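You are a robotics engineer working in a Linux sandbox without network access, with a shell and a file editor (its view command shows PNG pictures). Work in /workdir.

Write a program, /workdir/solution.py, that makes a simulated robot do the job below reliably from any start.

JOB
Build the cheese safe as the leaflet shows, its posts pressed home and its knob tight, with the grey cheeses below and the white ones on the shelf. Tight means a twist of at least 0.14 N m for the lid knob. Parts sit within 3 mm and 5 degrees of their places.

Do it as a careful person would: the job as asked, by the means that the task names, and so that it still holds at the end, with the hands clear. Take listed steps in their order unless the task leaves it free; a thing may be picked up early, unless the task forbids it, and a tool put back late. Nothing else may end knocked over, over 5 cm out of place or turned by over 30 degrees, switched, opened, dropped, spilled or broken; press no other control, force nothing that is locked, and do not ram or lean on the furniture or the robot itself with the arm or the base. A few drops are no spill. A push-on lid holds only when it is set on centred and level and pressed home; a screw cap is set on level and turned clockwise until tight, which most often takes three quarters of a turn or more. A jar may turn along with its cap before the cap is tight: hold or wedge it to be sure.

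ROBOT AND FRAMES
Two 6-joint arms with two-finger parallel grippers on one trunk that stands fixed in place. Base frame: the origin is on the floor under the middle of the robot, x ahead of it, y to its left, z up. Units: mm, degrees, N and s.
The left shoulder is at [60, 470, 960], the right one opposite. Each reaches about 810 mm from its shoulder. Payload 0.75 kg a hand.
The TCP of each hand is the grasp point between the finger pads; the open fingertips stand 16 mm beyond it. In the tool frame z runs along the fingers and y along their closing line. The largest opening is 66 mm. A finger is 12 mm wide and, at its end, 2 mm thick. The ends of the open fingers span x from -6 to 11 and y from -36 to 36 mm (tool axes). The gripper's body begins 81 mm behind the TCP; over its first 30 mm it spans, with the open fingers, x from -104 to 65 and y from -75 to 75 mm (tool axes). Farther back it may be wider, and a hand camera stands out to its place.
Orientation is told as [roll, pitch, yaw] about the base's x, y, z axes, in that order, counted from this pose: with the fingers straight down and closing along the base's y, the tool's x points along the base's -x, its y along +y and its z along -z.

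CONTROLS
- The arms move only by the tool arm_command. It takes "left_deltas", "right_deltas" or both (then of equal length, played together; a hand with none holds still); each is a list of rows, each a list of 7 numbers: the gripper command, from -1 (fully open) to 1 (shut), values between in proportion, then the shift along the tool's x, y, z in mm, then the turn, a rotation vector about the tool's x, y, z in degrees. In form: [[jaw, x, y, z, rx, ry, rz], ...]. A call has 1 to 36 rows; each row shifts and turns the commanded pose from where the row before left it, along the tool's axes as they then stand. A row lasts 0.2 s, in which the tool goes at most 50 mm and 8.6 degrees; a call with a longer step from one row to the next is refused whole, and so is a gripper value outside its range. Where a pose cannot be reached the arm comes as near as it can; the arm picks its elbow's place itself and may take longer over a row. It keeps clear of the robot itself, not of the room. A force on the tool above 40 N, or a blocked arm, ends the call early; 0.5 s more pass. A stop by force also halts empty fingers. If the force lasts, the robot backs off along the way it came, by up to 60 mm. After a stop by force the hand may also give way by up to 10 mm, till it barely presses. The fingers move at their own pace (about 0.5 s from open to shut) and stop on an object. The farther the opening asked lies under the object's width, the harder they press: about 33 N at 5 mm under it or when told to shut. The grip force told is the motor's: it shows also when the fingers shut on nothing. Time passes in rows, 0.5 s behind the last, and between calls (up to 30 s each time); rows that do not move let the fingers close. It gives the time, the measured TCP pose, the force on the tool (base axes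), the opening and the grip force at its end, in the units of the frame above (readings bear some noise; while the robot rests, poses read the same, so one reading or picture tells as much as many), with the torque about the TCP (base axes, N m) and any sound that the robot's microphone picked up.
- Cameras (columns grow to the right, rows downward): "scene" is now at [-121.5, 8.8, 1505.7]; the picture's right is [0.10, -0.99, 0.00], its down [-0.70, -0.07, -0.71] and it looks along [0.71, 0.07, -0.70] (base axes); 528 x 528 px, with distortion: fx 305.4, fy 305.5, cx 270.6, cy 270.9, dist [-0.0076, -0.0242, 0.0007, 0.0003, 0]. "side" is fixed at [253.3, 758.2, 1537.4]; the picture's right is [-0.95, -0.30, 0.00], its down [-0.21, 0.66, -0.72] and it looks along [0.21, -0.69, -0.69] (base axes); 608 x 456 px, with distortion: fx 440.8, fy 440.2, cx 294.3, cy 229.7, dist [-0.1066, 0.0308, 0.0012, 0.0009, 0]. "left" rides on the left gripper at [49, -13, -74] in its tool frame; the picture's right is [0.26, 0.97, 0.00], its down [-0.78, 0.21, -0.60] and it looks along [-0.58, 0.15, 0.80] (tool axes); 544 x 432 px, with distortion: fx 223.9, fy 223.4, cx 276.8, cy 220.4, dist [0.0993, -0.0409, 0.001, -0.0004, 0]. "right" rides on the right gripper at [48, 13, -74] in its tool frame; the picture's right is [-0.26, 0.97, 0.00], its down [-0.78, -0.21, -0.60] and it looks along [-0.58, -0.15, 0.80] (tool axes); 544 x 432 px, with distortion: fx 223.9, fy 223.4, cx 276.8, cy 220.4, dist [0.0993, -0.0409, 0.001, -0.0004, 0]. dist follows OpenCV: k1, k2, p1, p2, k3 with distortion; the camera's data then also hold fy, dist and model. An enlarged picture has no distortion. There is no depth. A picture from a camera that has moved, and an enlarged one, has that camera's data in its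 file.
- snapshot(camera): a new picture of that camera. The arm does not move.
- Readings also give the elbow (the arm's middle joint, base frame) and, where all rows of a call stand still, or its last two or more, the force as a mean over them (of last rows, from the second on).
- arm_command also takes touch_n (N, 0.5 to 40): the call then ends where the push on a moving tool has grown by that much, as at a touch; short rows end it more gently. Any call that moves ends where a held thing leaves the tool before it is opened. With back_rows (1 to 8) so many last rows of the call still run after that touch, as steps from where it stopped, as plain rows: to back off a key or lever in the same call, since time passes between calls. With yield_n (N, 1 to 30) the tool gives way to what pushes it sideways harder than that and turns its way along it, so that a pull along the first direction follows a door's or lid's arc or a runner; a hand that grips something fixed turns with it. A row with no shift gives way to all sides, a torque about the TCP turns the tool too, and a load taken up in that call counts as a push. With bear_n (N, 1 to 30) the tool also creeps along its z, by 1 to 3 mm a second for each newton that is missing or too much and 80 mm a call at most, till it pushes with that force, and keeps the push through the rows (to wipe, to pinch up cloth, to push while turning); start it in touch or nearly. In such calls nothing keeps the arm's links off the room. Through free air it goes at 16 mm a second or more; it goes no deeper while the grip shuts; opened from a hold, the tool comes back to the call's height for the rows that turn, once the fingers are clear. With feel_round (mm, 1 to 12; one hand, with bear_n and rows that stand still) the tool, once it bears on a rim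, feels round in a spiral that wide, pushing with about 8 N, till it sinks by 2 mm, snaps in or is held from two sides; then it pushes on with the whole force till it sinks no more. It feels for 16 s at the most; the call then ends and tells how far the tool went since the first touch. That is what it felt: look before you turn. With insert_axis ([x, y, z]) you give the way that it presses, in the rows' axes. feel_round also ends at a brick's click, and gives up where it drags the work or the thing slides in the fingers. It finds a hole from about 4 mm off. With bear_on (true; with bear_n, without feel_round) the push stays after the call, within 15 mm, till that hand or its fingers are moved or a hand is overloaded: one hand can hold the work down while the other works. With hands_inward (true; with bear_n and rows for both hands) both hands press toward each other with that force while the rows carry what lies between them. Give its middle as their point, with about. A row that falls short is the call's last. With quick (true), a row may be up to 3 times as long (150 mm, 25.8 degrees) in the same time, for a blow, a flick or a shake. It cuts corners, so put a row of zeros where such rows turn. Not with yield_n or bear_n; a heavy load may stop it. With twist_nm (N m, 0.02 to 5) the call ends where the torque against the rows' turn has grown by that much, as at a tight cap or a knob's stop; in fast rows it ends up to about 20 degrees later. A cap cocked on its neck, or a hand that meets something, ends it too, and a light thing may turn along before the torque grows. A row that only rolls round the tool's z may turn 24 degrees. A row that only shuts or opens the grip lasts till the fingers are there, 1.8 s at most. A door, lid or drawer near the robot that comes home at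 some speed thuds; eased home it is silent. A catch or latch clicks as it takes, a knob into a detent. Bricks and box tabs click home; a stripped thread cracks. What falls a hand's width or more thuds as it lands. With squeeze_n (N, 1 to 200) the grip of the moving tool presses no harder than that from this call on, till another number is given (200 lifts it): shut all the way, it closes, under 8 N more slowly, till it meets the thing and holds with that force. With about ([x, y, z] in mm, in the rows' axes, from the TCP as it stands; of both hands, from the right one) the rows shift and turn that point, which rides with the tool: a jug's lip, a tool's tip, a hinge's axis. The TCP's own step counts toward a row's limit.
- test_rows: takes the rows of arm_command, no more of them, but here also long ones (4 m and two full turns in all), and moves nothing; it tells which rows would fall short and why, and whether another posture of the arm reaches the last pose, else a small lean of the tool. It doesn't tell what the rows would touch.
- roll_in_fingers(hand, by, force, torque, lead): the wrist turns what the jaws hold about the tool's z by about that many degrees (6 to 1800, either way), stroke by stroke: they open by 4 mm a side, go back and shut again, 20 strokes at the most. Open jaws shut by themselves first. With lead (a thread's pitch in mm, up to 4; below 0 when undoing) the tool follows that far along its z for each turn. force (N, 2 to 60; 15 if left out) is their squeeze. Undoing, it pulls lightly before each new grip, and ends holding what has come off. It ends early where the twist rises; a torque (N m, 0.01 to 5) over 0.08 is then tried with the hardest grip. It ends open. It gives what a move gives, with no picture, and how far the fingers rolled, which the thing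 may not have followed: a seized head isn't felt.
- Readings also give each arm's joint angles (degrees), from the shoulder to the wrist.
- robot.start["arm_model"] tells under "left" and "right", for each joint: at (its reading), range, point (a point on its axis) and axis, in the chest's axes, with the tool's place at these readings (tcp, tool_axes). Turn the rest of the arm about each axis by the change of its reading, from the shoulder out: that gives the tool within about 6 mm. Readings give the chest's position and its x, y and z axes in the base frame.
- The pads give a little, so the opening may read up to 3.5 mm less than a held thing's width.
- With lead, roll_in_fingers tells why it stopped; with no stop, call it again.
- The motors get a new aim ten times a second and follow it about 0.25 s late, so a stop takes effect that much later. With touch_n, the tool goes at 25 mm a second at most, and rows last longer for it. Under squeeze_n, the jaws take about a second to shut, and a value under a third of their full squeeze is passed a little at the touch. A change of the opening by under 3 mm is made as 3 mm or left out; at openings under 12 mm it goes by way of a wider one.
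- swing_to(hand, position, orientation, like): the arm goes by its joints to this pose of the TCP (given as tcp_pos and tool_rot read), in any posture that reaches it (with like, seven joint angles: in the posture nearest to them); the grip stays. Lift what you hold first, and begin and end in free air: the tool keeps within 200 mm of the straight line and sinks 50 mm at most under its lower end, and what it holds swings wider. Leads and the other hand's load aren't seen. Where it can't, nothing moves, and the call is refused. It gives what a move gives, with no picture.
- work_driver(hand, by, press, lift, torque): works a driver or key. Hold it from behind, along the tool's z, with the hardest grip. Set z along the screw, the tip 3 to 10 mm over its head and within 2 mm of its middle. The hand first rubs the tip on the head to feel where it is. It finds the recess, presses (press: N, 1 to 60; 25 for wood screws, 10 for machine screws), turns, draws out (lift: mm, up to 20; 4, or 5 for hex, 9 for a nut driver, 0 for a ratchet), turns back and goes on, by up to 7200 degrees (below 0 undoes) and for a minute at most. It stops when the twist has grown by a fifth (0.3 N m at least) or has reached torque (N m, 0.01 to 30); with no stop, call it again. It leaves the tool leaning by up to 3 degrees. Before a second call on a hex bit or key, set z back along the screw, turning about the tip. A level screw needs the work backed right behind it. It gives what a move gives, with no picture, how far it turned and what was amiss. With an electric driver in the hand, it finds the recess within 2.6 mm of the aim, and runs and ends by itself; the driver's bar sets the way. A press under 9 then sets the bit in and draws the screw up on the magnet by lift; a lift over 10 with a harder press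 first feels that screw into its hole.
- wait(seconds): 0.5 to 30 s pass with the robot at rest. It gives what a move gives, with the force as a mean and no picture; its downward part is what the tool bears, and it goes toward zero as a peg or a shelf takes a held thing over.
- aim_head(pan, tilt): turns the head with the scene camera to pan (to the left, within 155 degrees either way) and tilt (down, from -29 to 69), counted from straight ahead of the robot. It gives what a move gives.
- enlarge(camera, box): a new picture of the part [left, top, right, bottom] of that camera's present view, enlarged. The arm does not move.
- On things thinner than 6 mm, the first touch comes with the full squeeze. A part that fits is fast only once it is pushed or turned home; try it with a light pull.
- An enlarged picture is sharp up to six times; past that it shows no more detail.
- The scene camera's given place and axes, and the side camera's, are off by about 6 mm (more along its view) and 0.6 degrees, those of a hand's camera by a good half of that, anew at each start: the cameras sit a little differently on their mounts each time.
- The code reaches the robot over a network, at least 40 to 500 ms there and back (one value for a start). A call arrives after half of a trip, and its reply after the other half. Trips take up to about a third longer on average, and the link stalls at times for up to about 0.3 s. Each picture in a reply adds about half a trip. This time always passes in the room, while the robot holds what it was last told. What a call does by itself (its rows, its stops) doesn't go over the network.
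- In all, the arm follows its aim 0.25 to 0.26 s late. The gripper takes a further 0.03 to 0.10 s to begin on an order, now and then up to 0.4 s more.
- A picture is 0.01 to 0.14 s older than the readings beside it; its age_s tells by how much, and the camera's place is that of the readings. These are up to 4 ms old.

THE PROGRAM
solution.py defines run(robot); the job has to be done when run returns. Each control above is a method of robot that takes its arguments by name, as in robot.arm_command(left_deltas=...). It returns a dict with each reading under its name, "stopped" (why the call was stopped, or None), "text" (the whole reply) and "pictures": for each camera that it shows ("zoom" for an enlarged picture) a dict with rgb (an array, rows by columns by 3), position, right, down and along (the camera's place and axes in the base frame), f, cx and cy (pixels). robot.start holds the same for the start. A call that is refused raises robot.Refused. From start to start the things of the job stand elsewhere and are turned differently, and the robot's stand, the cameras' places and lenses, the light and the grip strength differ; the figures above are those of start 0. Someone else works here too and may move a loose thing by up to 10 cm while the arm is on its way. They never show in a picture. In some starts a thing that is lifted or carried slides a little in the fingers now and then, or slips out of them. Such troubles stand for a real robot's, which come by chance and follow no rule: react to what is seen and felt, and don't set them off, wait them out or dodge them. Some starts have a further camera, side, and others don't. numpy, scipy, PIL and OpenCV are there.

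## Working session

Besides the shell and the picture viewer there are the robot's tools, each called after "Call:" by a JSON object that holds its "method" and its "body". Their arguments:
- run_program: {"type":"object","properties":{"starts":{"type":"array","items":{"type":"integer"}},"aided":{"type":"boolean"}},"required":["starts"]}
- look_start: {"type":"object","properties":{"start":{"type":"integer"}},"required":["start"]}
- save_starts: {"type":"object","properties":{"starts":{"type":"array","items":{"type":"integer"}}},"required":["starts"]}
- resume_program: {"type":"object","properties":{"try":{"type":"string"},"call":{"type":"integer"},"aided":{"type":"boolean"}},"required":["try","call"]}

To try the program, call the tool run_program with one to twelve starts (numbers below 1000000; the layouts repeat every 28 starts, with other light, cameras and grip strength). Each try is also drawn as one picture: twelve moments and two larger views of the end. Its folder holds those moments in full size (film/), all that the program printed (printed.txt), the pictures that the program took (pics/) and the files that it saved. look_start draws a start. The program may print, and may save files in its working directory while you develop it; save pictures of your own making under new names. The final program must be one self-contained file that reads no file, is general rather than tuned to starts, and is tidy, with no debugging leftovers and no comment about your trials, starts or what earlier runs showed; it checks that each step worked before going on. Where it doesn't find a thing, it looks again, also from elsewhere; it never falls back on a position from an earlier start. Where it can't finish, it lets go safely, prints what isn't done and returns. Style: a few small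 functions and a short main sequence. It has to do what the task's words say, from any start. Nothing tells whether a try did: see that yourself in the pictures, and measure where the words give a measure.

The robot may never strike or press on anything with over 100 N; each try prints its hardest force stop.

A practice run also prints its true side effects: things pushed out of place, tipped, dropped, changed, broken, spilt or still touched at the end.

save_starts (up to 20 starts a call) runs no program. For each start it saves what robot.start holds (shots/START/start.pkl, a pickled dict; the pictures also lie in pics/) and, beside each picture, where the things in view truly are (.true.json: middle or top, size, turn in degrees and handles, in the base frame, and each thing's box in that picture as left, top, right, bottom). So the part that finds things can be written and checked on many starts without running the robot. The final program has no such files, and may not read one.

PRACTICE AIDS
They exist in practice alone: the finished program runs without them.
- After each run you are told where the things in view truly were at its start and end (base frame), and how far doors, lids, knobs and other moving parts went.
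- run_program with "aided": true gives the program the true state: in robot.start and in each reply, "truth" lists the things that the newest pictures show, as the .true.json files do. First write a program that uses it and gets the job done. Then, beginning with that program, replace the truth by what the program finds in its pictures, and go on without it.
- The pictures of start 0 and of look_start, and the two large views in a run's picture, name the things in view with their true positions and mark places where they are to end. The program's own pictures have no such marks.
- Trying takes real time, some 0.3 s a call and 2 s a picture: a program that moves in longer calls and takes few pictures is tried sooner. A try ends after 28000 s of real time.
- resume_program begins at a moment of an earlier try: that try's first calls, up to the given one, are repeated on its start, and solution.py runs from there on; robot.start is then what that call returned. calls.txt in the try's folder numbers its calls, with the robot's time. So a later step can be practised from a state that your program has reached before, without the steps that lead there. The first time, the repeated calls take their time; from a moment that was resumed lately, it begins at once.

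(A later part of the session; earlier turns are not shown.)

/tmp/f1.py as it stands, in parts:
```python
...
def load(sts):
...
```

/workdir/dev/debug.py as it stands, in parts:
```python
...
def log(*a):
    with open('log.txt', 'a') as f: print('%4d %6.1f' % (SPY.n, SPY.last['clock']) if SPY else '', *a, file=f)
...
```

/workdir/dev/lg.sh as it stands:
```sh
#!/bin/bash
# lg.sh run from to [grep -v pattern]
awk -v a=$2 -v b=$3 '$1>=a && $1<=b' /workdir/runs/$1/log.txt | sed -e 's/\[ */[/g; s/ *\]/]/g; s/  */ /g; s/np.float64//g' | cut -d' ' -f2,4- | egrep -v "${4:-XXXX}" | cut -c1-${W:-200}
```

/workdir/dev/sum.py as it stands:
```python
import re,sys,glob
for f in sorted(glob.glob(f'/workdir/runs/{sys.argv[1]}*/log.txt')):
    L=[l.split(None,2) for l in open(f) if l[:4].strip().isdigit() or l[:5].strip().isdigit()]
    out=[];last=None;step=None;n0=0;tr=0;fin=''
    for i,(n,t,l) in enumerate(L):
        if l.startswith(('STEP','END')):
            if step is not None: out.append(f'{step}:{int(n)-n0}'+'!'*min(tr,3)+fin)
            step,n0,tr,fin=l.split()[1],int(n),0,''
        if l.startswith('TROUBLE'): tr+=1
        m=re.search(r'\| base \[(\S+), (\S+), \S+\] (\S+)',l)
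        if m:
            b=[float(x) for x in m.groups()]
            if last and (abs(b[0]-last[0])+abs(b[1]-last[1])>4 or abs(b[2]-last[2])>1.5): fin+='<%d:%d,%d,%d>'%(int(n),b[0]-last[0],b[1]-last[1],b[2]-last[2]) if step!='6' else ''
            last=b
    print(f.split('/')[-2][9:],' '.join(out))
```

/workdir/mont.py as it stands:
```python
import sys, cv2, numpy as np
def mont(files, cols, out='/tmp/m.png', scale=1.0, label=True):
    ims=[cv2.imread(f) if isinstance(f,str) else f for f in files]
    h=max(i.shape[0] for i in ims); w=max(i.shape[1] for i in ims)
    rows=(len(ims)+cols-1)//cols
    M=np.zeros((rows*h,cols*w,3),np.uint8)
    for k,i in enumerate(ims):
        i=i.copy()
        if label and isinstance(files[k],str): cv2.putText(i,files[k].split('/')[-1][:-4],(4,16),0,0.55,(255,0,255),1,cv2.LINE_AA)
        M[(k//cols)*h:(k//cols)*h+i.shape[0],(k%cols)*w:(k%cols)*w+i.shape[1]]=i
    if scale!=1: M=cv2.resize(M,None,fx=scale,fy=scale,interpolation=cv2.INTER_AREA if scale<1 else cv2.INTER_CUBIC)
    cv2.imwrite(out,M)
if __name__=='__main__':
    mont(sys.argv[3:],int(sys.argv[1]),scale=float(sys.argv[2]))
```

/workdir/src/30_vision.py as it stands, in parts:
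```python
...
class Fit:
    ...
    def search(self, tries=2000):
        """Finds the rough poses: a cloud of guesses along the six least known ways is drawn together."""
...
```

```bash
cd /workdir; cp -r src old/src_026; python3 dev/sum.py 026; for s in 85 89 100 102 103; do echo == $s; grep TROUBLE runs/026_start$s/log.txt | cut -c1-130 | head -8; done; cat dev/lp.py
```

```text
100 0:29 1:44 2:80 3:49 4:75 5:28 6:38 7:329!!! 8:66 9:81 10:55 11:40 12:89 13:0 14:77 15:80 16:144 17:105 18:207
102 0:28 1:51 2:50 3:44 4:55 5:33 6:56 7:57 8:22!!!
103 0:28 1:51 2:68 3:62 4:61 5:28 6:53 7:46 8:64 9:58 10:97! 11:54 12:50! 13:0 14:192!!!
106 0:29 1:78 2:61 3:68 4:76 5:28 6:48 7:111 8:91 9:83 10:65 11:128 12:105 13:0 14:79 15:88 16:88! 17:52 18:208
110 0:30 1:48 2:64 3:62 4:68 5:28 6:51 7:38 8:74 9:77 10:79 11:46 12:40 13:0 14:80 15:71 16:58 17:64 18:217
84 0:28 1:64 2:55 3:68 4:54 5:32 6:67 7:42 8:74 9:82 10:149 11:42 12:87 13:0 14:105 15:63 16:51 17:74 18:208
85 0:28 1:78 2:71 3:57 4:75 5:31 6:39 7:83 8:72 9:89 10:88 11:47 12:117 13:0 14:73 15:157!!!
89 0:30 1:76 2:70 3:65 4:60 5:31 6:48 7:40 8:67 9:84 10:89 11:48 12:103 13:0 14:179!!!
90 0:30 1:46 2:81 3:48 4:83 5:28 6:53 7:179 8:64 9:87 10:75! 11:41 12:114! 13:0 14:92 15:66 16:131 17:96! 18:206
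96 0:29 1:80 2:68 3:52 4:49 5:31 6:58 7:46 8:94 9:83 10:89! 11:51 12:44 13:0 14:85 15:75 16:73 17:56 18:221
== 85
 959 1584.3 TROUBLE the long panel is not where it was @ miss<grasp<take<mount
 983 1635.6 TROUBLE the long panel sticks @ hoist<take<mount<_run_code
 988 1642.0 TROUBLE the long panel sticks @ hoist<withdraw<recover
1000 1665.0 TROUBLE the long panel has slid too far in the fingers @ adapt<put_in<put_back<recover
1003 1670.2 TROUBLE the long panel has slid too far in the fingers @ adapt<put_in<put_back<recover
1005 1672.2 TROUBLE the long panel has slid too far in the fingers @ adapt<put_in<put_back<recover
1023 1721.1 TROUBLE the long panel is not where it was @ miss<look<grasp<take<mount
1036 1755.0 TROUBLE the long panel is not where it was @ miss<look<grasp<take<mount
== 89
 834 1296.5 TROUBLE stopped in row 3 (left hand): the held thing left the tool; the commanded pose is now the measured one @ drive
 851 1342.5 TROUBLE the long panel is not where it was @ miss<look<grasp<take<mount
 871 1389.7 TROUBLE the long panel is not where it was @ miss<look<grasp<take<mount
 888 1438.2 TROUBLE the long panel is not where it was @ miss<look<grasp<take<mount
 920 1539.2 TROUBLE the long panel is nowhere to be seen @ relocate<recover<_run_code<_run_module_as_main
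 950 1632.6 TROUBLE the long panel is nowhere to be seen @ relocate<recover<_run_code<_run_module_as_main
 962 1668.5 TROUBLE the long panel is not where it was @ miss<look<grasp<take<mount
 975 1703.1 TROUBLE the long panel is out of reach @ miss<choose<mount
== 100
 364  657.3 TROUBLE stopped in row 11 (left hand): the held thing left the tool; the commanded pose is now the measured one @ driv
 391  709.3 TROUBLE stopped in row 10 (left hand): the held thing left the tool; the commanded pose is now the measured one @ driv
 413  756.1 TROUBLE stopped in row 5 (left hand): the held thing left the tool; the commanded pose is now the measured one @ drive
 481  870.1 TROUBLE stopped in row 3 (left hand): the held thing left the tool; the commanded pose is now the measured one @ drive
 490  876.7 TROUBLE the grey cheese has slid too far in the fingers @ adapt<put_in<mount
 492  880.7 TROUBLE the grey cheese has slid too far in the fingers @ adapt<put_in<put_back<recover
 494  882.8 TROUBLE the grey cheese has slid too far in the fingers @ adapt<put_in<put_back<recover
 496  884.9 TROUBLE the grey cheese has slid too far in the fingers @ adapt<put_in<put_back<recover
== 102
 375  738.0 TROUBLE there is no clear way @ travel<park<take<mount
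 378  743.8 TROUBLE there is no clear way @ travel<park<take<mount
 379  746.5 TROUBLE there is no clear way @ travel<park<take<mount
 380  749.2 TROUBLE there is no clear way @ travel<park<take<mount
 381  752.0 TROUBLE there is no clear way @ travel<park<take<mount
 382  754.7 TROUBLE there is no clear way @ travel<park<take<mount
 383  757.5 TROUBLE there is no clear way @ travel<park<take<mount
 384  760.4 TROUBLE there is no clear way @ travel<park<take<mount
== 103
 539  913.2 TROUBLE stopped in row 7 (left hand): the held thing left the tool; the commanded pose is now the measured one @ drive
 679 1142.6 TROUBLE the white cheese is not where it was @ miss<look<grasp<take<mount
 733 1255.5 TROUBLE the long panel is not where it was @ miss<grasp<take<mount
 751 1291.3 TROUBLE the long panel is not where it was @ miss<grasp<take<mount
 770 1327.7 TROUBLE the long panel is not where it was @ miss<grasp<take<mount
 787 1362.2 TROUBLE the long panel is not where it was @ miss<grasp<take<mount
 804 1397.3 TROUBLE the long panel is not where it was @ miss<grasp<take<mount
 823 1434.2 TROUBLE the long panel is not where it was @ miss<grasp<take<mount
import re,sys,glob
for f in sorted(glob.glob(f'/workdir/runs/{sys.argv[1]}_start*/log.txt')):
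    L=open(f).read().split('\n'); on=False; out=''
    for l in L:
        l=re.sub(' +',' ',l)
        if 'PLAN' in l or 'STEP' in l:
            if on: print(out)
            on='PLAN '+sys.argv[2] in l; stage=0
            if on:
                m=re.search(r'(left|right) (\w+) cost \S+ grip \[(.*?)\] tilt (\d+) roll (\d+) head (\S+) (\S+) .*slide (\d+)',l)
                out='%s %s %s%s g%.0f t%s r%s h%s s%s:'%(f.split('_start')[1][:-8],l.split()[0],m[1][0],'>'*(m[2]!='final'),float(m[3].split()[1]),m[4],m[5],m[6],m[8])
        elif on:
            if '> put_in' in l: stage=1; out+=' PUT'
            if stage==0 and "'push'" in l and 'move' in l:
                e=re.search(r'err \[(.*?)\]',l)[1].split(); out+=' z%.0f/op%s'%(float(e[2]),re.search(r'op (\S+)',l)[1])
            if stage==0 and ' fit' in l and "', '" in l:
                m=re.search(r'\| \w+ ?\w? ?\((\S+),(\S+)\)',l); out+=' [%s %s]'%(re.search(r':\d+/(\S+)',l)[1],m[2] if m else 0)
            if 'REL' in l and 'RELAY' not in l:
                v=[float(x) for x in re.search(r'\[(.*)\]',l)[1].split()]; out+=' %s(%.1f,%.1f,%.0f;%.1f)'%(l.split()[3][0],*v[:3],v[3])
            if 'TROUBLE' in l: out+=' !'+l.split('TROUBLE')[1].split('@')[0][-16:]
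            if 'LEFT' in l: out+=' LEFT '+l.split()[-1]
    if on: print(out)
```

```bash
cd /workdir; python3 dev/lp.py 026 long | cut -c1-330; W=200 dev/lg.sh 026_start103 715 752 'sync' | head -50
```

```text
100 1003 r g-23 t60 r180 h84 s20: z0/op5.6 [0.95 1.1] z4/op4.9 PUT N(-0.5,-0.2,134;-0.1) T(0.5,-1.3,118;-0.4) T(0.5,-1.2,109;-0.3) T(0.4,-0.8,81;-0.1) T(0.2,-1.3,41;-0.2) T(0.0,-1.7,20;-0.4) LEFT True
100 1080 l g8 t60 r180 h-80 s10: z-29/op9.4 z-10/op9.1 z-9/op9.1 z24/op5.2 [0.61 6.5] [0.88 6.6] z6/op4.9 PUT N(0.9,0.5,136;0.2) T(1.2,0.6,124;0.3) T(0.6,0.4,112;0.3) T(0.6,-0.0,81;0.2) T(-0.2,-0.5,42;-0.2) T(-0.2,-1.0,11;0.0) LEFT True
103 720 l g23 t70 r180 h-76 s30: !ot where it was 
103 741 l g38 t70 r180 h-76 s30: !ot where it was 
103 759 l g38 t65 r180 h-75 s30: !ot where it was 
103 778 l g35 t65 r0 h-76 s20: !ot where it was 
103 795 l g36 t70 r0 h-76 s30: !ot where it was 
103 812 l g23 t65 r180 h-78 s30: !ot where it was 
103 831 l g53 t65 r180 h-75 s30: !ot where it was 
103 847 l g50 t65 r0 h-76 s20: !ot where it was 
103 866 l g53 t60 r180 h-75 s20: !ot where it was  !here to be seen 
106 971 r g-8 t60 r180 h80 s10: z-32/op9.9 z-24/op8.8 z-17/op8.5 z24/op5.2 [0.64 7.1] [0.63 7.2] [0.96 7.0] z4/op4.8 PUT N(-0.1,0.1,132;0.0) T(0.1,-0.3,118;-0.1) T(0.2,-0.3,109;0.2) T(0.9,-0.3,83;0.5) T(0.4,-0.9,41;-0.1) T(0.5,-1.0,3;-0.1) LEFT True
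106 1050 l g23 t60 r180 h-81 s20: z-30/op6.8 z6/op5.2 [0.93 2.3] z2/op5.0 PUT N(1.0,-1.1,136;0.0) T(0.6,-0.6,123;0.1) T(0.4,-0.5,106;0.4) T(0.6,0.9,83;1.0) T(0.4,0.8,40;0.9) T(0.8,1.0,17;0.9) LEFT True
110 705 l g22 t55 r180 h-84 s10: z-1/op5.5 [0.96 0.8] z4/op4.9 PUT N(0.1,-0.5,133;-0.1) T(-0.9,-0.9,126;-0.2) T(0.2,-0.8,111;0.0) T(0.3,0.2,79;0.3) T(0.4,-0.5,41;0.2) T(1.4,1.1,8;0.4) LEFT True
110 785 r g-8 t60 r180 h80 s10: z-18/op7.5 z-16/op7.5 z-15/op7.5 z25/op5.5 [0.62 0.2] [0.94 6.5] z3/op4.9 PUT N(1.0,0.7,134;0.1) T(1.2,1.2,126;0.3) T(0.8,-0.1,107;-0.4) T(0.8,1.0,81;-0.0) T(0.3,1.1,41;0.1) T(0.9,0.1,10;-0.5) LEFT True
84 844 l g8 t60 r180 h-82 s10: z-11/op6.3 z11/op5.2 [0.93 2.6] z2/op4.8 PUT N(2.1,-0.6,132;0.1) T(3.0,-0.8,126;-0.3) T(1.5,0.9,111;1.5) T(1.0,0.7,81;1.4) T(0.7,1.3,42;1.3) T(0.9,-0.4,11;0.2) LEFT True
84 949 r g-23 t60 r180 h80 s20: z-28/op7.4 z9/op5.5 [0.64 6.7] [0.92 6.6] z9/op4.8 PUT N(0.5,-1.2,131;-0.1) T(0.4,0.6,114;-0.5) T(0.5,-0.3,110;-0.1) T(1.0,-0.5,74;-0.5) T(1.0,-0.9,39;-0.1) T(1.1,-0.8,15;-0.2) LEFT True
85 875 l g23 t65 r180 h-82 s20: z1/op5.3 [0.96 0.6] z7/op4.9 PUT N(1.0,-0.6,136;-0.0) T(0.4,0.9,122;0.6) T(0.2,-0.6,113;0.1) T(0.3,-0.1,80;0.2) T(0.1,-0.8,43;0.0) T(-0.1,-0.7,21;-0.1) LEFT True
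85 948 r g-38 t60 r180 h78 s20: !ot where it was 
85 968 r g-38 t65 r180 h80 s30: z-30/op10.3 z-24/op9.9 z-19/op9.5 z-16/op9.5 !ng panel sticks  z-11/op8.0 z-11/op8.0 z-10/op8.0 z-10/op7.6 !ng panel sticks  z-7/op7.2 z-7/op6.8 z-5/op6.5 PUT N(-11.8,-6.6,22;-0.2) ! in the fingers  PUT ! in the fingers  PUT ! in the fingers 
85 1019 r g-23 t65 r180 h88 s30: !ot where it was 
85 1030 r g-23 t67 r180 h85 s30: !ot where it was  !here to be seen  !here to be seen 
89 811 l g8 t60 r180 h-81 s10: z-32/op9.9 z-5/op8.8 [0.94 7.6] !he measured one 
89 847 l g-34 t55 r0 h60 s10: !ot where it was 
89 863 l g-8 t60 r180 h54 s10: !ot where it was 
89 884 l g-20 t60 r0 h63 s30: !ot where it was  !here to be seen  !here to be seen 
89 958 l g23 t60 r180 h-96 s20: !ot where it was  !is out of reach  !is out of reach  !is out of reach 
90 929 r g-23 t60 r180 h85 s20: z3/op5.4 [0.98 0.6] z4/op4.8 PUT N(0.3,-0.8,133;-0.0) T(0.6,0.7,121;-0.4) T(0.3,-0.3,107;-0.4) T(0.3,0.6,81;-0.2) T(-0.4,0.4,43;-0.3) T(-0.2,0.9,23;-0.0) LEFT True
90 1021 l g8 t60 r180 h-82 s10: z-1/op5.4 [0.95 0.2] z3/op4.8 PUT N(0.2,-0.3,133;0.1) T(0.5,0.1,122;0.0) T(0.4,0.7,111;0.1) T(0.7,-0.6,79;-0.2) T(-0.0,0.5,39;0.6) T(0.2,0.5,9;-0.0) LEFT True
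96 774 l g8 t60 r180 h-85 s10: z-1/op5.4 [0.70 2.8] [0.96 2.3] z10/op4.9 PUT N(-0.2,1.8,131;0.3) T(1.5,-0.1,124;-0.2) T(1.1,0.0,112;0.1) T(0.8,-0.1,82;0.3) T(-0.0,1.1,40;0.7) T(0.7,-0.6,-0;-0.1) LEFT True
96 859 r g-8 t60 r180 h80 s10: z-24/op9.4 z-22/op9.3 z2/op7.0 [0.69 4.0] [0.95 3.7] z5/op4.8 PUT N(0.7,-1.2,131;-0.0) T(-0.2,-0.6,126;0.1) T(1.2,0.8,111;0.4) T(1.0,-0.2,81;0.1) T(0.2,-0.3,43;0.3) T(1.0,0.2,1;0.4) LEFT True
715 fit ['l221'] base:33/0.94 lid:26/0.92 shelf:220/0.66 post:54/0.94 post:28/0.86 post:32/1.00 long :21/0.76 end p:174/0.74 end p:21/0.76 white:17/0.71 | | chi 2
715 fit ['s1770'] base:94/0.95 shelf:220/0.79 post:65/0.83 post:205/0.83 long :43/0.84 end p:46/0.70 white:33/0.64 grey :23/0.96 grey :25/0.92 | | chi 1
715 fit ['r571'] base:49/0.96 shelf:220/0.80 post:18/0.61 post:220/0.88 long :33/0.70 end p:83/0.78 white:66/0.70 grey :19/0.84 grey :19/0.95 | | chi 1
715 fit ['l221', 's1770', 'r571'] white:141/0.79 | white(0.2,0.5) | chi 1
715 fit ['l221', 's1770', 'r571'] white:142/0.77 | white(3.4,12.1) | chi 1
715 fit ['l221', 's1770', 'r571'] white:141/0.81 | white(2.6,14.1) | chi 3
715 REL True ((-1.0),) [-0.06 -0.67 1.68 -0.56 0.12 0.09]
715 TRUE in base [-1. 43. 90.] tilt 3 yaw -12.0 | believed [0.1 43.6 89.9] | base [522.0, 110.0, 805.0] -90.0 [533.2 110.7 823.1]
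715 > leave
717 move l 4 at [532. 154.8 963.8] err [0.13 -0.82 0.43] [-0.22 -0.07 0.04] F [-4.7 3.6 -1.4] op 58.7 {'free': False}
720 fit ['l221'] base:50/0.94 lid:23/0.87 shelf:220/0.72 post:72/0.82 post:83/0.78 post:53/0.94 long :15/0.80 end p:171/0.83 end p:40/0.85 white:24/0.79 white:50/0.98 | base(0.5,0.1) white(1.1,0.2) | 
720 fit ['s1770'] base:93/0.96 shelf:220/0.79 post:64/0.84 post:206/0.85 long :62/0.87 end p:76/0.70 white:56/0.73 grey :24/0.96 white:55/0.73 grey :22/1.00 | | chi 5
720 fit ['r571'] base:47/0.94 shelf:220/0.85 post:17/0.65 post:220/0.92 post:97/0.79 long :77/0.71 end p:115/0.77 white:66/0.74 grey :17/0.88 white:57/0.74 grey :20/0.95 | | chi 3
720 LEFT white cheese [0.69 -0.52 0.09 -0. 0. 0.07] sits True
720 TRUE in base [0. 43. 89.] tilt 0 yaw -12.0 | believed [0.8 43.4 88.4] | base [522.0, 110.0, 805.0] -90.0 [533.2 110.8 823.]
720 STATE offs [-0.13 1.73 -2.2 -1.93 0.85 -0.21] [-0.43 0.59 -0.52 0.41 -1.86 -1.88] cam [-0.49 1.57 3.16 -0.1 0.15 -0.11] [1.5 -2.85 -0.85 -0.28 0.06 0.44] eye [-4.85 0.12 3.11 -0.23 0.09 -0.35] tab
720 CHECKPOINT 12 call 720
720 STEP 13 drawing the base near
720 STATE offs [-0.13 1.73 -2.2 -1.93 0.85 -0.21] [-0.43 0.59 -0.52 0.41 -1.86 -1.88] cam [-0.49 1.57 3.16 -0.1 0.15 -0.11] [1.5 -2.85 -0.85 -0.28 0.06 0.44] eye [-4.85 0.12 3.11 -0.23 0.09 -0.35] tab
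720 CHECKPOINT 13 call 720
720 STEP 14 long panel
720 > choose
720 PLAN long panel left final cost 15.6 grip [0. 22.6 118.58] tilt 70 roll 180 head -76 -90 spare 20 44 slide 30
723 move r 48 at [412.3 -688.3 1136.1] err [1.66 0.83 0.95] [-0.32 0.15 0.22] F [0.8 -0.9 -0.6] op 66.0 
723 > grasp
726 move l 34 at [674.9 422.1 961.8] err [0.75 0.88 0.94] [0.04 -0.39 0.07] F [-6.4 -0.8 -0.1] op 39.6 
727 fit ['l221'] base:23/0.78 shelf:13/0.46 post:21/0.76 post:83/0.90 post:53/0.77 post:86/0.94 long :27/0.85 end p:78/0.82 end p:39/0.87 white:9/1.00 knob:10/0.20 | hand(13.3,0.7) | chi 51
727 fit ['l221'] long :117/0.99 | long (1.0,0.6) | chi 1
728 move l 4 at [674.9 412.4 930.9] err [0.44 0.02 1.23] [0.04 0.2 -0.06] F [5.9 1.1 -1.] op 39.6 
729 fit ['l221'] base:46/0.91 shelf:7/0.71 post:22/0.68 post:74/0.93 post:62/0.92 post:111/0.95 long :30/0.73 end p:86/0.80 end p:43/0.88 white:6/0.67 knob:11/0.36 | | chi 3
729 fit ['l221'] long :93/0.94 | long (1.0,0.2) | chi 0
730 move l 3 at [678.4 404.2 901.2] err [0.5 0.46 2.46] [0.14 -0.52 0.25] F [-3.1 -1.5 0.9] op 39.6 
731 move l 1 at [678.1 403.6 897.6] err [0.2 -0.07 -1.12] [-0.05 -0.11 0.03] F [-5.1 -0.5 1.] op 39.6 
732 fit ['l221'] base:49/0.90 shelf:8/0.38 post:51/0.90 post:61/0.95 post:160/0.99 long :22/0.82 long :139/0.96 end p:67/0.79 end p:29/0.90 knob:10/0.30 | hand(1.1,0.1) | chi 4
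733 TROUBLE the long panel is not where it was @ miss<grasp<take<mount
733 > withdraw
735 move l 6 at [675. 423. 962.3] err [-0.14 0.69 2.57] [0.1 -0.19 0.07] F [0.3 -0.2 -1.6] op 26.7 {'free': False}
735 > withdraw
737 move l 29 at [410. 689.3 1135.9] err [-0.61 0.21 0.77] [-0.02 0.04 0.21] F [2.3 1.7 2.2] op 26.7 
741 > find
741 FOUND long panel (array([679., 380., 780.]), 0, 1) [[665.0, 380.0, 848.0], [665.0, -120.0, 848.0]]
741 fit ['s884'] long :112/0.88 | long (0.7,0.4) | chi 0
741 > choose
741 PLAN long panel left final cost 14.7 grip [0. 37.6 118.58] tilt 70 roll 180 head -76 -90 spare 21 48 slide 30
741 > grasp
743 move l 29 at [672.9 436.1 960.2] err [0.72 0.25 -0.33] [0.33 0.09 0.02] F [-5. -1.7 -0.5] op 37.6 
744 fit ['l221'] base:41/0.90 shelf:8/0.38 post:20/0.85 post:88/0.86 post:51/0.94 post:81/0.96 long :27/0.67 end p:81/0.90 end p:34/0.88 white:8/1.00 knob:8/0.38 | hand(1.0,0.1) | chi 2
744 fit ['l221'] long :72/0.94 | long (0.7,1.2) | chi 3
745 move l 3 at [673.9 426.4 927.4] err [-1.51 0.01 -2.33] [-0.39 0.39 -0.07] F [0.5 1. 1.] op 37.6 
746 fit ['l221'] base:46/0.87 shelf:6/0.33 post:17/0.71 post:71/0.89 post:61/0.95 post:108/0.95 long :28/0.71 end p:84/0.90 end p:42/0.95 knob:10/0.40 | | chi 1
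```

```bash
cd /workdir; cat > dev/gx.py <<'EOF'
import re,sys,glob,numpy as np
for f in sorted(glob.glob(f'/workdir/runs/{sys.argv[1]}*/log.txt')):
    out={};step=None;offs=''
    for l in open(f):
        if ' STEP ' in l: step=int(l.split()[3])
        m=re.search(r'\| base \[(\S+), (\S+), \S+\] (\S+) \[(.*)\]',l)
        if m: out[step]=np.array([float(x) for x in m[4].split()])-[float(m[1]),float(m[2]),826]
        if 'STATE' in l: offs=re.sub(' +',' ',l.split('offs')[1].split('cam')[0])
    print(f.split('/')[-2][9:].rjust(3),' '.join('%d:%.0f,%.0f,%.0f'%(k,*v) for k,v in out.items() if k in (1,2,4,7,9,12,15,17)),offs)
EOF
python3 dev/gx.py 026; python3 dev/gx.py 024; grep -h "hand(" runs/026*/log.txt | grep -oP 'hand\(\K[0-9.]+' | awk '{b=int($1); h[b]++} END{for(k in h) print k,h[k]}' | sort -n | tr '\n' ';'
```

```text
100 1:2,-6,0 2:2,-6,1 4:3,-6,0 7:3,-6,1 9:2,-6,1 12:2,-6,0 15:2,-6,0 17:2,-7,0  [-0.38 0.15 -0.29 2.79 -1.2 0.57] [-1.17 0.13 -0.36 1.26 1.76 1.63] 
102 1:2,4,-2 2:2,4,-2 4:0,5,-2 7:0,4,-1  [-1.09 -0.17 0.69 1.55 -0.52 0.12] [ 0.44 0.09 -0.12 0.29 -1.2 -1.17] 
103 1:13,-1,0 2:13,-0,-1 4:13,-0,-2 7:12,0,-1 9:12,1,-2 12:11,1,-3  [-0.13 1.73 -2.2 -1.93 0.85 -0.21] [-0.43 0.59 -0.52 0.41 -1.86 -1.88] 
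106 1:5,9,1 2:3,8,2 4:4,8,2 7:3,6,2 9:3,5,1 12:4,4,1 15:4,4,1 17:5,4,0  [ 0.05 -0.42 0.71 -0.27 -1.43 -1.5 ] [ 2.23 0.96 -1.25 -5.49 -0.32 -0.31] 
110 1:-3,3,2 2:-2,4,2 4:-2,5,1 7:-2,4,1 9:-2,4,1 12:-1,4,1 15:-2,4,1 17:-2,5,1  [-0.18 0.17 -0.03 -1.27 1.72 -2.6 ] [-0.61 -0.31 0.51 2.78 -0.73 -0.86] 
 84 1:2,1,1 2:1,0,1 4:1,2,1 7:1,3,1 9:-1,2,2 12:-0,2,1 15:-0,2,1 17:0,2,0  [-0.44 0.05 -0.01 0.19 1.06 0.37] [ 1.7 0.15 -0.41 -3.27 -1.18 1.69] 
 85 1:-1,-2,0 2:-0,-2,0 4:-1,-1,1 7:-1,-0,1 9:-1,-0,1 12:-1,0,1 15:143,-227,-41  [-0.8 -0.13 0.32 1.59 0.74 0.05] [ 2.1 -0.52 0.59 -4.09 -2.64 -1.33] 
 89 1:-0,-4,0 2:-1,-6,0 4:-1,-6,0 7:-1,-5,0 9:-0,-6,0 12:-0,-6,0  [-0.34 -0.41 0.48 2.91 -1.94 1.5 ] [-0.21 -0.02 0.21 -1.83 1.57 -1.42] 
 90 1:-2,2,1 2:-3,1,3 4:-4,1,3 7:-3,2,3 9:-2,1,2 12:-2,0,2 15:-1,0,2 17:-2,0,2  [ 1.99 -0.26 0.16 -4.24 -1.08 -1.71] [-0.14 -0.15 0.12 0.55 0.79 0.02] 
 96 1:-6,6,-0 2:-6,4,1 4:-6,3,1 7:-6,1,2 9:-7,1,3 12:-7,1,3 15:-6,0,2 17:-5,0,2  [ 1.11 -0.93 1.07 -1.13 -1.33 -1.11] [ 0.51 -0.19 -0.04 -1.44 1.84 -0.4 ] 
 57 1:-3,-1,0 2:-1,-2,0 4:1,-2,1 7:0,-1,0 9:0,-1,1 12:-0,-0,1 15:0,-0,-0  [-0.67 -0.01 0.13 1.49 0.65 0.17] [ 2.01 -0.38 0.6 -3.88 -2.44 -1.72] 
 59 1:3,-2,1 2:3,-2,1 4:-1,-2,2 7:1,-3,2 9:1,-3,2 12:1,-3,2 15:2,-3,1  [-0.54 -0.13 -0.04 2.3 -1.12 2.25] [ 0.64 -0.27 0.4 -2.56 -0.92 0.49] 
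 61 1:1,-9,-0 2:0,-9,0 4:0,-8,0 7:0,-8,0 9:0,-8,0 12:0,-8,0 15:0,-7,-0  [-0.21 -0.05 -0.02 2.97 -1.91 1.79] [-0.05 -0.02 0.37 -1.88 1.58 -1.07] 
 62 1:3,5,2 2:4,5,2 4:4,4,1 7:3,3,1 9:3,2,1 12:3,2,1 15:3,1,1  [ 1.83 0.11 -0.16 -4.35 -1.17 -1.71] [-0.25 0.62 -1.03 0.47 0.84 -0.04] 
 66 1:4,1,1 2:4,0,1 4:3,-1,1 7:3,-0,2 9:2,-1,1 12:2,-2,2 15:1,-2,1  [ 1.26 0.31 -0.45 -2.46 -1.04 -0.43] [-0.95 0.02 -0.25 1.71 0.87 -2.33] 
 74 1:4,3,1 2:4,4,0 4:4,5,-0 7:4,5,-0 9:3,5,-1 12:3,4,-1  [-1.47 -0.19 0.62 1.52 -0.54 -0.1 ] [ 0.25 0.41 -0.68 0.27 -1.18 -1.36] 
 75 1:1,4,1 2:0,4,1 4:-2,3,2 7:-1,2,2 9:-1,4,2 12:-1,4,2 15:-1,4,2  [ 0.19 0. 0.01 -1.82 0.82 0.5 ] [ 0.22 -0.34 0.32 0.4 -1.77 -1.87] 
 76 1:-3,-3,1 2:-3,-2,1 4:-3,-2,1 7:-3,-1,-0 9:-4,-1,-0 12:-4,-1,-0 15:-3,-1,-1  [-0.43 0.23 -0.11 0.87 1.62 -3.03] [ 1.14 -0.05 0.53 -2.12 -0.81 0.29] 
 78 1:-0,-7,0 2:-1,-7,1 4:-1,-6,1 7:-1,-5,1 9:-0,-5,1 12:0,-5,1  [ 0.64 0.05 -0.18 -0.23 -1.44 -1.76] [ 1.72 -0.33 0.74 -5.39 -0.45 -0.04] 
 82 1:1,2,-0 2:1,2,0 4:1,2,-1 7:0,4,-1 9:-0,4,-0 12:-0,4,-0  [-0.22 0.46 -0.26 -1.28 1.74 -2.55] [-0.78 -0.2 0.39 2.88 -0.74 -0.97] 
0 339;1 324;2 98;3 31;4 29;5 15;6 6;7 2;8 7;9 3;10 1;12 1;13 1;
```

```bash
cd /workdir; W=330 dev/lg.sh 026_start103 0 45 'sync|move|find|FOUND' | head -24; for r in 026_start103 024_start75; do grep STATE runs/$r/log.txt | head -2 | sed 's/  */ /g' | cut -c1-300; done; python3 - <<'EOF'
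import pickle,glob
for f in ('runs/026_start103','runs/024_start75'):
    v=pickle.load(open(sorted(glob.glob(f+'/views/*'))[0],'rb')); print(v['name'],v['f'],v['cx'],v['cy'])
EOF
```

```text
9 fit ['s884'] | | chi 0
9 fit ['s884'] | | chi 0
9 fit ['s884'] | | chi 0
9 fit ['s884'] | | chi 0
9 fit ['s884'] | | chi 0
9 fit ['s884'] | | chi 0
9 fit ['s884'] | | chi 0
9 fit ['s884'] | | chi 0
9 fit ['s884'] | | chi 0
9 fit ['s884'] | | chi 0
9 fit ['s884'] | | chi 0
9 fit ['s884'] | | chi 0
9 fit ['s884'] | | chi 0
9 fit ['s884'] | | chi 0
9 fit ['s884'] | | chi 0
9 fit ['s884'] | | chi 0
9 fit ['s884'] | | chi 0
9 fit ['s884'] | | chi 0
9 fit ['s884'] | | chi 0
9 fit ['s884'] | | chi 0
9 fit ['s884'] | | chi 0
9 fit ['s884'] | | chi 0
9 fit ['s884'] | | chi 0
9 fit ['s884'] | | chi 0
 28 107.8 STATE offs [-0.47 1.12 -1.11 -1.94 -0.38 -0.93] [-0.52 -0.22 0.12 0.42 -1.67 -1.27] cam [ 0.07 2.25 1.93 0.06 -0.17 -0.1 ] [ 1.32 -2.49 -1.24 -0.06 0.15 0.41] eye [-10.11 3.8 -2.81 0.17 0.58 -0.02] table 784.4
 79 188.5 STATE offs [-0.17 1.58 -2.09 -2.08 0.54 -0.49] [-0.5 0.02 -0.03 0.47 -1.96 -1.48] cam [-0.4 2.01 2.3 -0.02 0.13 -0.07] [ 1.21 -2.52 -1.2 -0.08 0.22 0.42] eye [-9.66 -2.16 0.98 -0.18 0.47 0. ] table 783.7
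 28 115.8 STATE offs [-0.12 0.12 0.1 -1.68 0.56 -0.25] [ 0.31 -0.17 0.17 0.48 -1.29 -1.27] cam [ 4.74 -3.18 3.07 -0.21 0.06 -0.15] [-3.38 7.67 3.83 -0.11 -0.06 0.06] eye [-0.63 0.05 1.88 0.02 0.05 -0.13] table 784.1
 103 239.8 STATE offs [ 0.04 0.25 -0.15 -1.88 0.79 0.17] [ 0.18 -0.12 0.13 0.44 -1.71 -1.69] cam [ 4.72 -3.19 3.06 -0.21 0.08 -0.15] [-3.55 7.66 3.84 -0.12 0.05 0.08] eye [ 0.96 -1.74 4.19 0.03 -0.09 -0.31] table 784.6
left 221.4 279.1 225.4
left 221.4 279.1 225.4
```

```bash
cd /workdir; W=330 dev/lg.sh 026_start103 9 45 'sync|move|find|FOUND|\| \| chi 0' | head -20; cd runs/026_start103/ov; ls | head -8 | tr '\n' ' '
```

```text
9 fit ['s884'] base:159/0.92 lid:126/0.94 shelf:206/0.86 post:79/0.72 post:79/0.87 post:83/0.80 post:87/0.83 long :128/0.86 long :103/0.89 end p:121/0.83 end p:137/0.90 white:27/1.00 grey :28/0.96 white:24/1.00 grey :24/0.67 knob:23/0.78 | scene(6.5,0.6) table(0.7,0.0) base(5.1,0.7) lid(5.1,0.2) shelf(0.9,0.4) post(2.8,0.4) post
13 fit ['l221'] finge:52/0.98 finge:54/0.94 | left(3.1,0.1) | chi 1
13 fit ['l221'] base:152/0.97 lid:50/0.86 shelf:69/0.87 post:67/0.73 post:59/0.69 post:31/0.71 post:34/0.59 long :19/0.74 end p:132/0.89 white:16/1.00 grey :13/0.77 white:17/1.00 grey :21/1.00 | left(10.7,2.6) hand(4.0,0.8) table(7.7,0.0) base(1.9,0.6) lid(4.0,0.3) shelf(2.0,0.6) post(1.4,2.3) post(1.3,0.1) post(1.2,1.6) post(1.
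16 fit ['l221'] base:122/0.95 lid:17/0.71 shelf:195/0.79 post:32/0.59 post:27/0.56 long :48/0.75 long :42/0.90 end p:110/0.90 end p:72/0.81 grey :4/1.00 white:20/1.00 grey :13/1.00 knob:15/0.73 | left(5.1,0.7) hand(3.4,0.2) table(1.7,0.0) base(0.8,0.1) lid(1.2,0.1) shelf(0.6,0.0) post(0.9,0.0) post(1.1,0.0) long (0.9,0.1) long (
22 fit ['r221'] finge:58/0.95 finge:47/0.96 | right(3.1,0.4) | chi 2
22 fit ['r221'] base:135/0.96 lid:93/0.94 post:56/0.73 post:65/0.71 post:65/0.80 post:31/0.90 long :5/0.60 end p:75/0.87 white:8/1.00 grey :13/0.69 knob:20/1.00 | right(5.4,1.6) hand(0.9,0.3) table(1.0,0.0) lid(0.8,0.1) post(1.2,1.6) post(0.8,0.4) post(0.6,0.1) post(0.7,0.1) end p(0.6,0.4) white(0.7,0.0) knob(0.7,0.0) | chi 9
25 fit ['r221'] base:107/0.94 lid:65/0.97 shelf:19/0.95 long :110/0.90 long :24/0.54 end p:35/0.91 end p:95/0.82 white:9/0.67 grey :7/0.86 knob:16/0.94 | right(1.3,0.6) hand(0.7,0.4) long (0.7,0.1) end p(0.7,0.2) knob(0.8,0.0) | chi 4
28 STATE offs [-0.47 1.12 -1.11 -1.94 -0.38 -0.93] [-0.52 -0.22 0.12 0.42 -1.67 -1.27] cam [0.07 2.25 1.93 0.06 -0.17 -0.1] [1.32 -2.49 -1.24 -0.06 0.15 0.41] eye [-10.11 3.8 -2.81 0.17 0.58 -0.02] table 784.4
28 CHECKPOINT 0 call 28
28 STEP 1 post
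28 > choose
28 PLAN post left final cost 1.5 grip [0. 4.99 60.27] tilt 50 roll 180 head -88 -1 spare 240 114 slide 0
28 > grasp
32 fit ['l221'] base:113/0.92 lid:5/0.20 post:31/0.90 white:39/1.00 grey :20/0.85 | left(4.5,1.0) hand(6.0,1.0) table(0.5,0.0) grey (0.6,0.3) | chi 23
32 fit ['l221'] post:194/0.91 | post(1.1,2.3) | chi 2
34 fit ['l221'] base:79/0.96 white:49/1.00 | white(0.1,0.4) | chi 2
34 fit ['l221'] post:195/0.93 | | chi 2
36 fit ['l221'] base:61/0.98 post:6/1.00 post:15/1.00 post:28/1.00 post:220/0.94 white:34/1.00 | | chi 2
40 fit ['l221'] base:89/1.00 lid:7/0.86 post:28/1.00 white:41/1.00 | left(0.7,0.0) hand(0.6,0.3) base(0.9,0.0) lid(0.9,0.0) post(0.9,0.1) post(0.9,0.1) post(0.9,2.1) white(1.0,0.2) | chi 18
40 fit ['s1772'] base:148/0.95 post:115/0.88 post:192/0.82 long :22/0.82 end p:84/0.83 white:53/1.00 | scene(4.6,0.3) post(0.1,0.8) | chi 17
0008.jpg 0013.jpg 0016.jpg 0022.jpg 0025.jpg 0032.jpg 0034.jpg 0036.jpg 
```

```bash
cd /workdir/runs/026_start103/ov; python3 /workdir/mont.py 2 0.85 0013.jpg 0016.jpg 0032.jpg 0040.jpg
```

```text
(no output)
```

View /tmp/m.png

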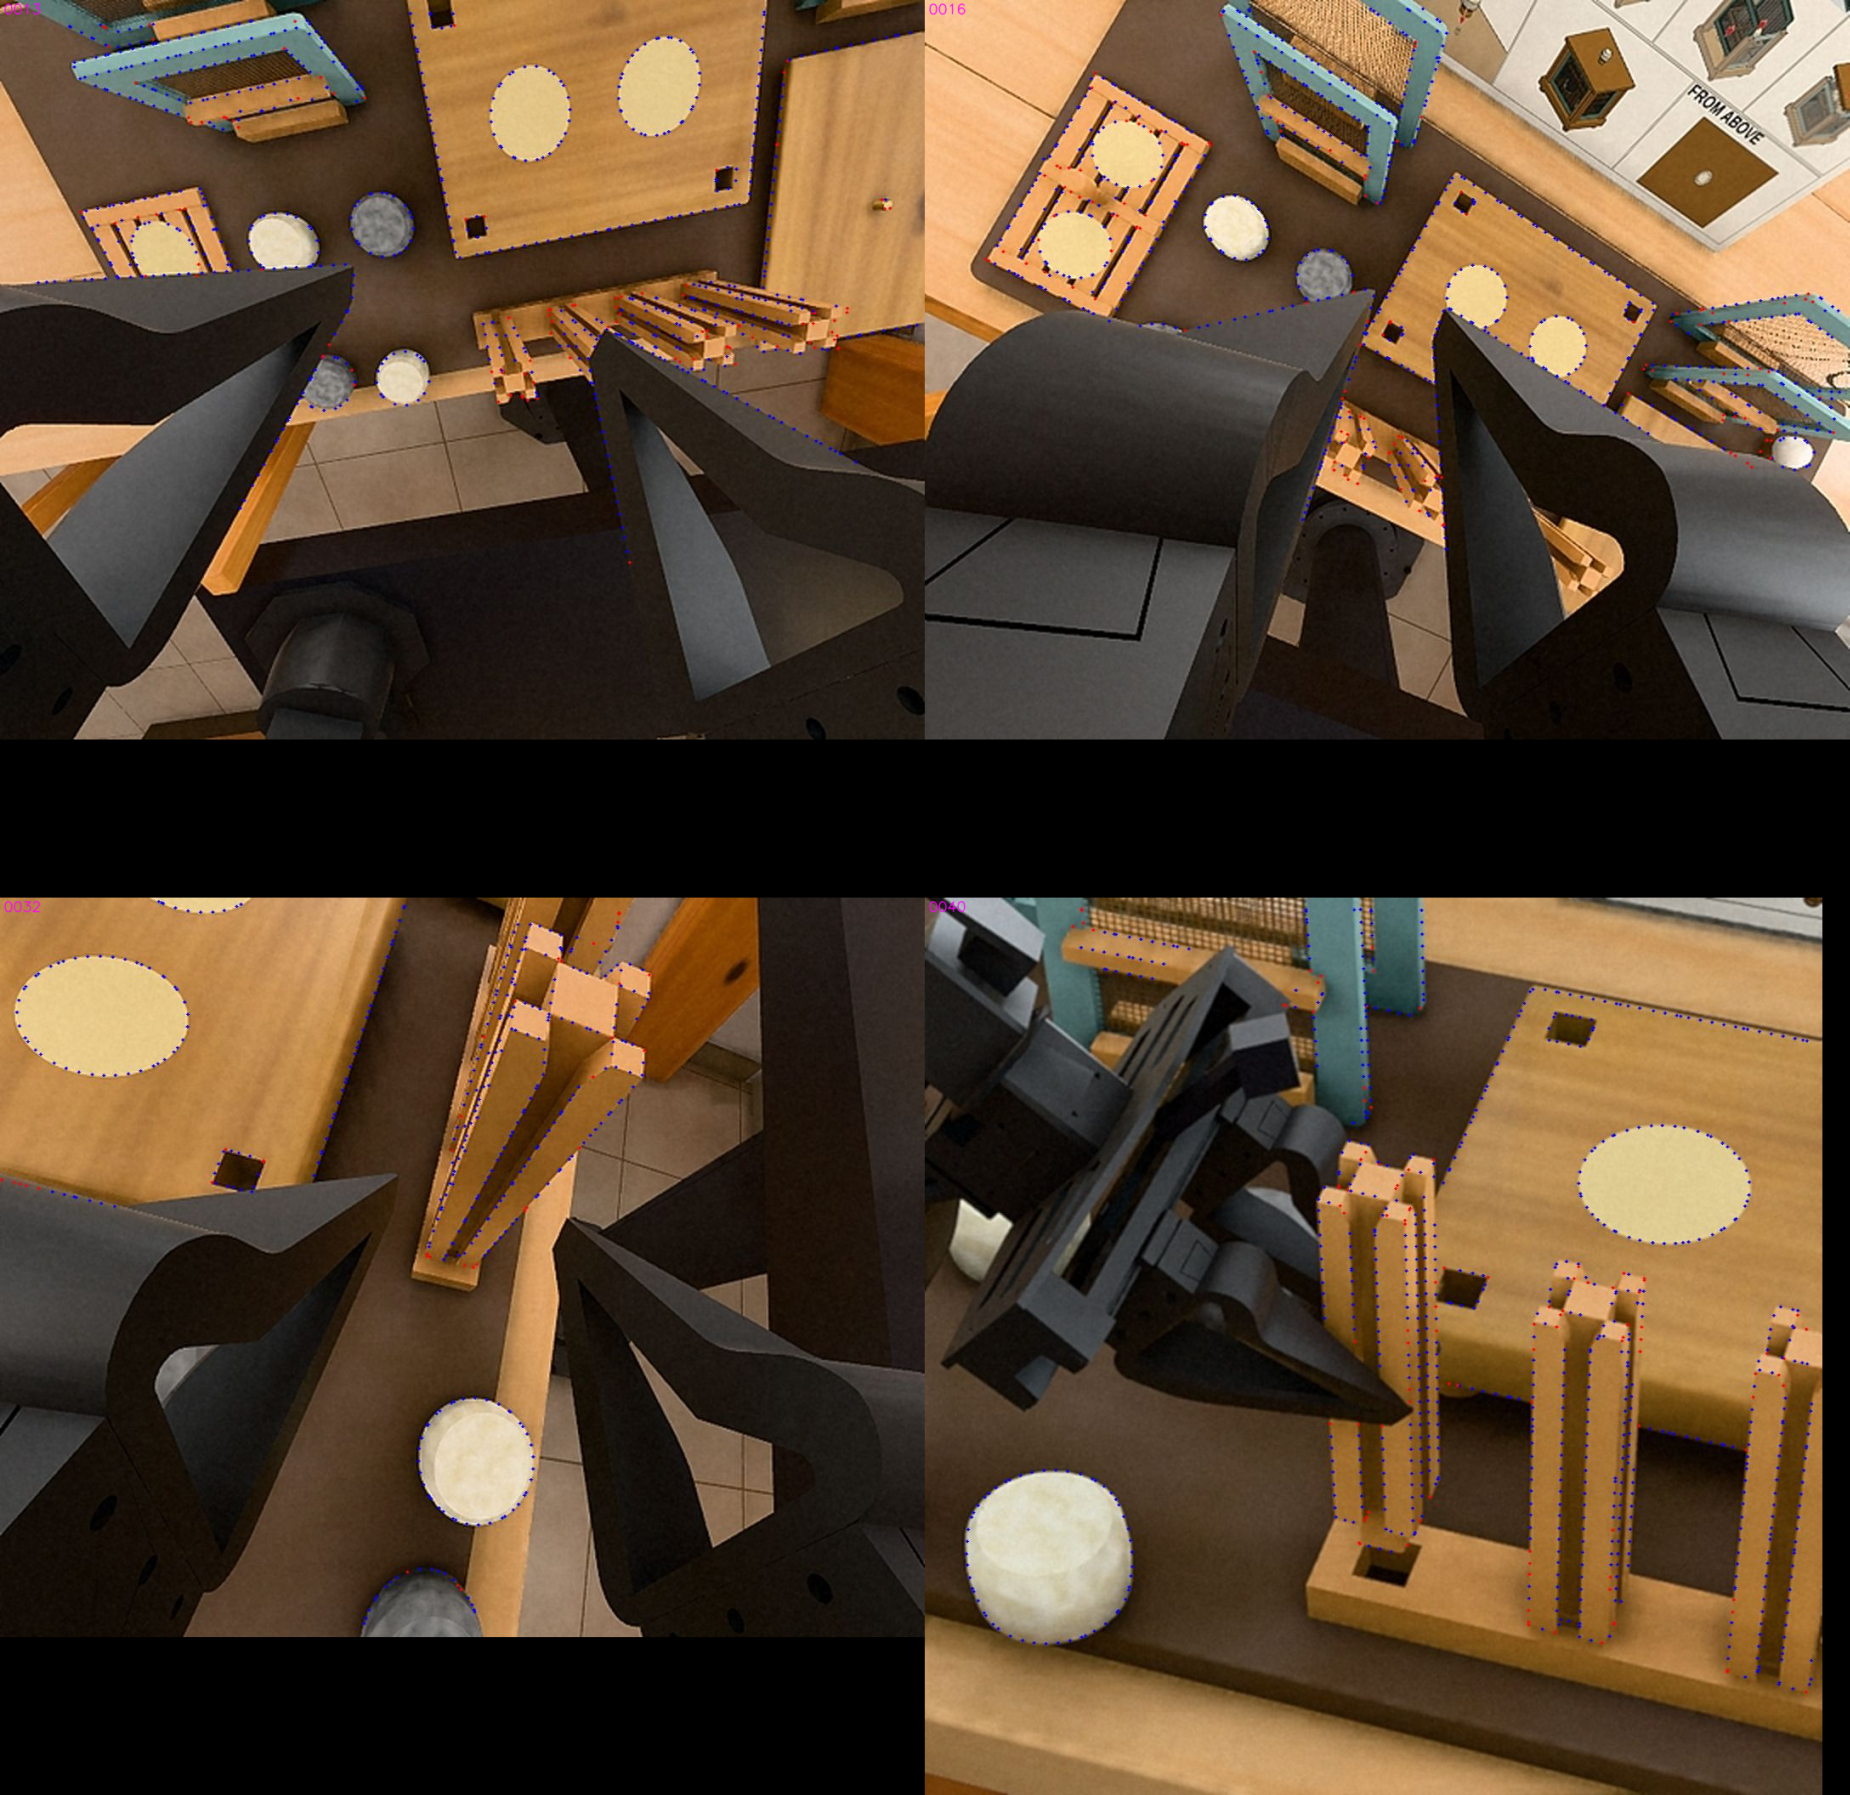

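```bash
cd /workdir; W=190 dev/lg.sh 026_start89 822 838 'sync|find' | head -24; echo; W=190 dev/lg.sh 026_start102 362 376 'fit|find' | head -24
```

```text
822 move l 1 at [670. 280.6 903.5] err [1.39 0.81 -0.14] [-0.07 0.08 0.33] F [-6. 0.4 0.] op 37.2 
823 move l 1 at [669.8 280.2 905.] err [1.18 0.42 1.36] [-0.04 -0.19 0.26] F [4.4 0. -2.] op 37.2 
824 move l 1 at [668. 280. 901.8] err [-0.65 0.2 -1.82] [0.06 0.03 0.04] F [-0.6 -0.1 0.3] op 37.2 
825 fit ['l221'] base:64/0.73 shelf:50/0.64 post:39/0.97 post:20/0.85 post:212/0.98 long :9/0.78 long :158/0.99 end p:43/0.79 end p:17/0.94 white:11/0.91 grey :17/1.00 | | chi 1
827 move l 3 at [661. 279.5 899.5] err [-5.58 -0.39 -31.73] [1.1 2.24 -0.59] F [10.2 0. -11.6] op 9.9 {'push': (0, 0, 0), 'free': False}
828 move l 3 at [663. 276.8 926.3] err [-3.62 -3.1 -4.96] [0.33 0.38 -0.78] F [1.4 0.3 -5.8] op 8.8 {'push': (0, 0, 4), 'free': False}
831 fit ['l221'] base:57/0.82 shelf:67/0.64 post:49/1.00 post:14/0.86 post:34/0.94 post:208/0.91 long :14/0.86 end p:57/0.81 end p:14/0.86 white:19/0.79 grey :8/0.88 knob:4/0.25 | hand(0.7,0
831 fit ['s1868'] base:15/1.00 post:36/0.83 post:98/0.72 end p:57/0.91 | | chi 2
831 fit ['l221', 's1868'] long :321/0.94 | long (6.6,7.6) | chi 29
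831 > withdraw
832 TEXT arm_command stopped in row 3 (left hand): the held thing left the tool; the commanded pose is now the measured one ['stopped in row 3 (left hand): the held thing left the tool; the 
834 TROUBLE stopped in row 3 (left hand): the held thing left the tool; the commanded pose is now the measured one @ drive<glide<hoist<withdraw
835 > withdraw
837 move l 5 at [657.8 318.7 975.5] err [1.03 0.66 2.73] [-0.16 -0.67 -0.02] F [6.2 0.6 -0.6] op 9.9 {'free': False}
837 > withdraw

362 move l 1 at [530.7 162.6 843.9] err [1.52 1.21 -0.3] [-0.12 -0.22 0.31] F [-2.7 2.6 -1.1] op 47.0 {'free': False}
365 REL True ((-1.0),) [1.15 -2.65 -0.58 0.12 0.01 0.47]
365 TRUE in base [0.3 48. 16.] tilt 1 yaw -41.0 | believed [0.8 47.8 15.4] | base [525.0, 108.0, 805.0] -92.0 [525.1 111.9 824.7]
365 > sink
366 move l 1 at [529.7 161.9 844.2] err [0.63 0.49 0.02] [0.03 0.11 -0.04] F [-3.3 3.1 -1.4] op 47.0 {'free': False}
369 REL True ((-1.0),) [0.88 -1.39 -0.38 0.24 -0.16 -0.03]
369 TRUE in base [-0.6 46. 16.] tilt 1 yaw -41.0 | believed [0.3 46.7 15.6] | base [525.0, 108.0, 805.0] -92.0 [525.1 111.9 824.7]
369 > leave
371 move l 5 at [520.6 146.7 899.7] err [0.4 0.42 0.3] [0.18 0.05 0.17] F [-4.9 4. -0.6] op 58.9 {'free': False}
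374 LEFT grey cheese [1.26 -0.62 -0.05 0. -0. 0.24] sits True
374 TRUE in base [-0.6 47. 16.] tilt 0 yaw -41.0 | believed [-0.6 46.3 15.9] | base [525.0, 108.0, 805.0] -92.0 [525. 111.9 824.8]
374 STATE offs [-1.09 -0.17 0.69 1.55 -0.52 0.12] [0.44 0.09 -0.12 0.29 -1.2 -1.17] cam [-0.69 2.27 -1.66 -0.2 -0.09 0.55] [0.1 -0.63 -7.11 0.2 -0. -0.46] eye [3.5 1.83 -7.52 0.3 -0.24 -0.12
374 CHECKPOINT 7 call 374
374 STEP 8 end panel
374 > choose
374 PLAN end panel left final cost 1.4 grip [-0. 6.1 123.56] tilt 30 roll 180 head -86 -1 spare 62 133 slide 0
375 sync r told jump [-1.89 -0.88 -0.75 -0.14 0.05 -0.1]
375 TROUBLE there is no clear way @ travel<park<take<mount
375 > withdraw
```

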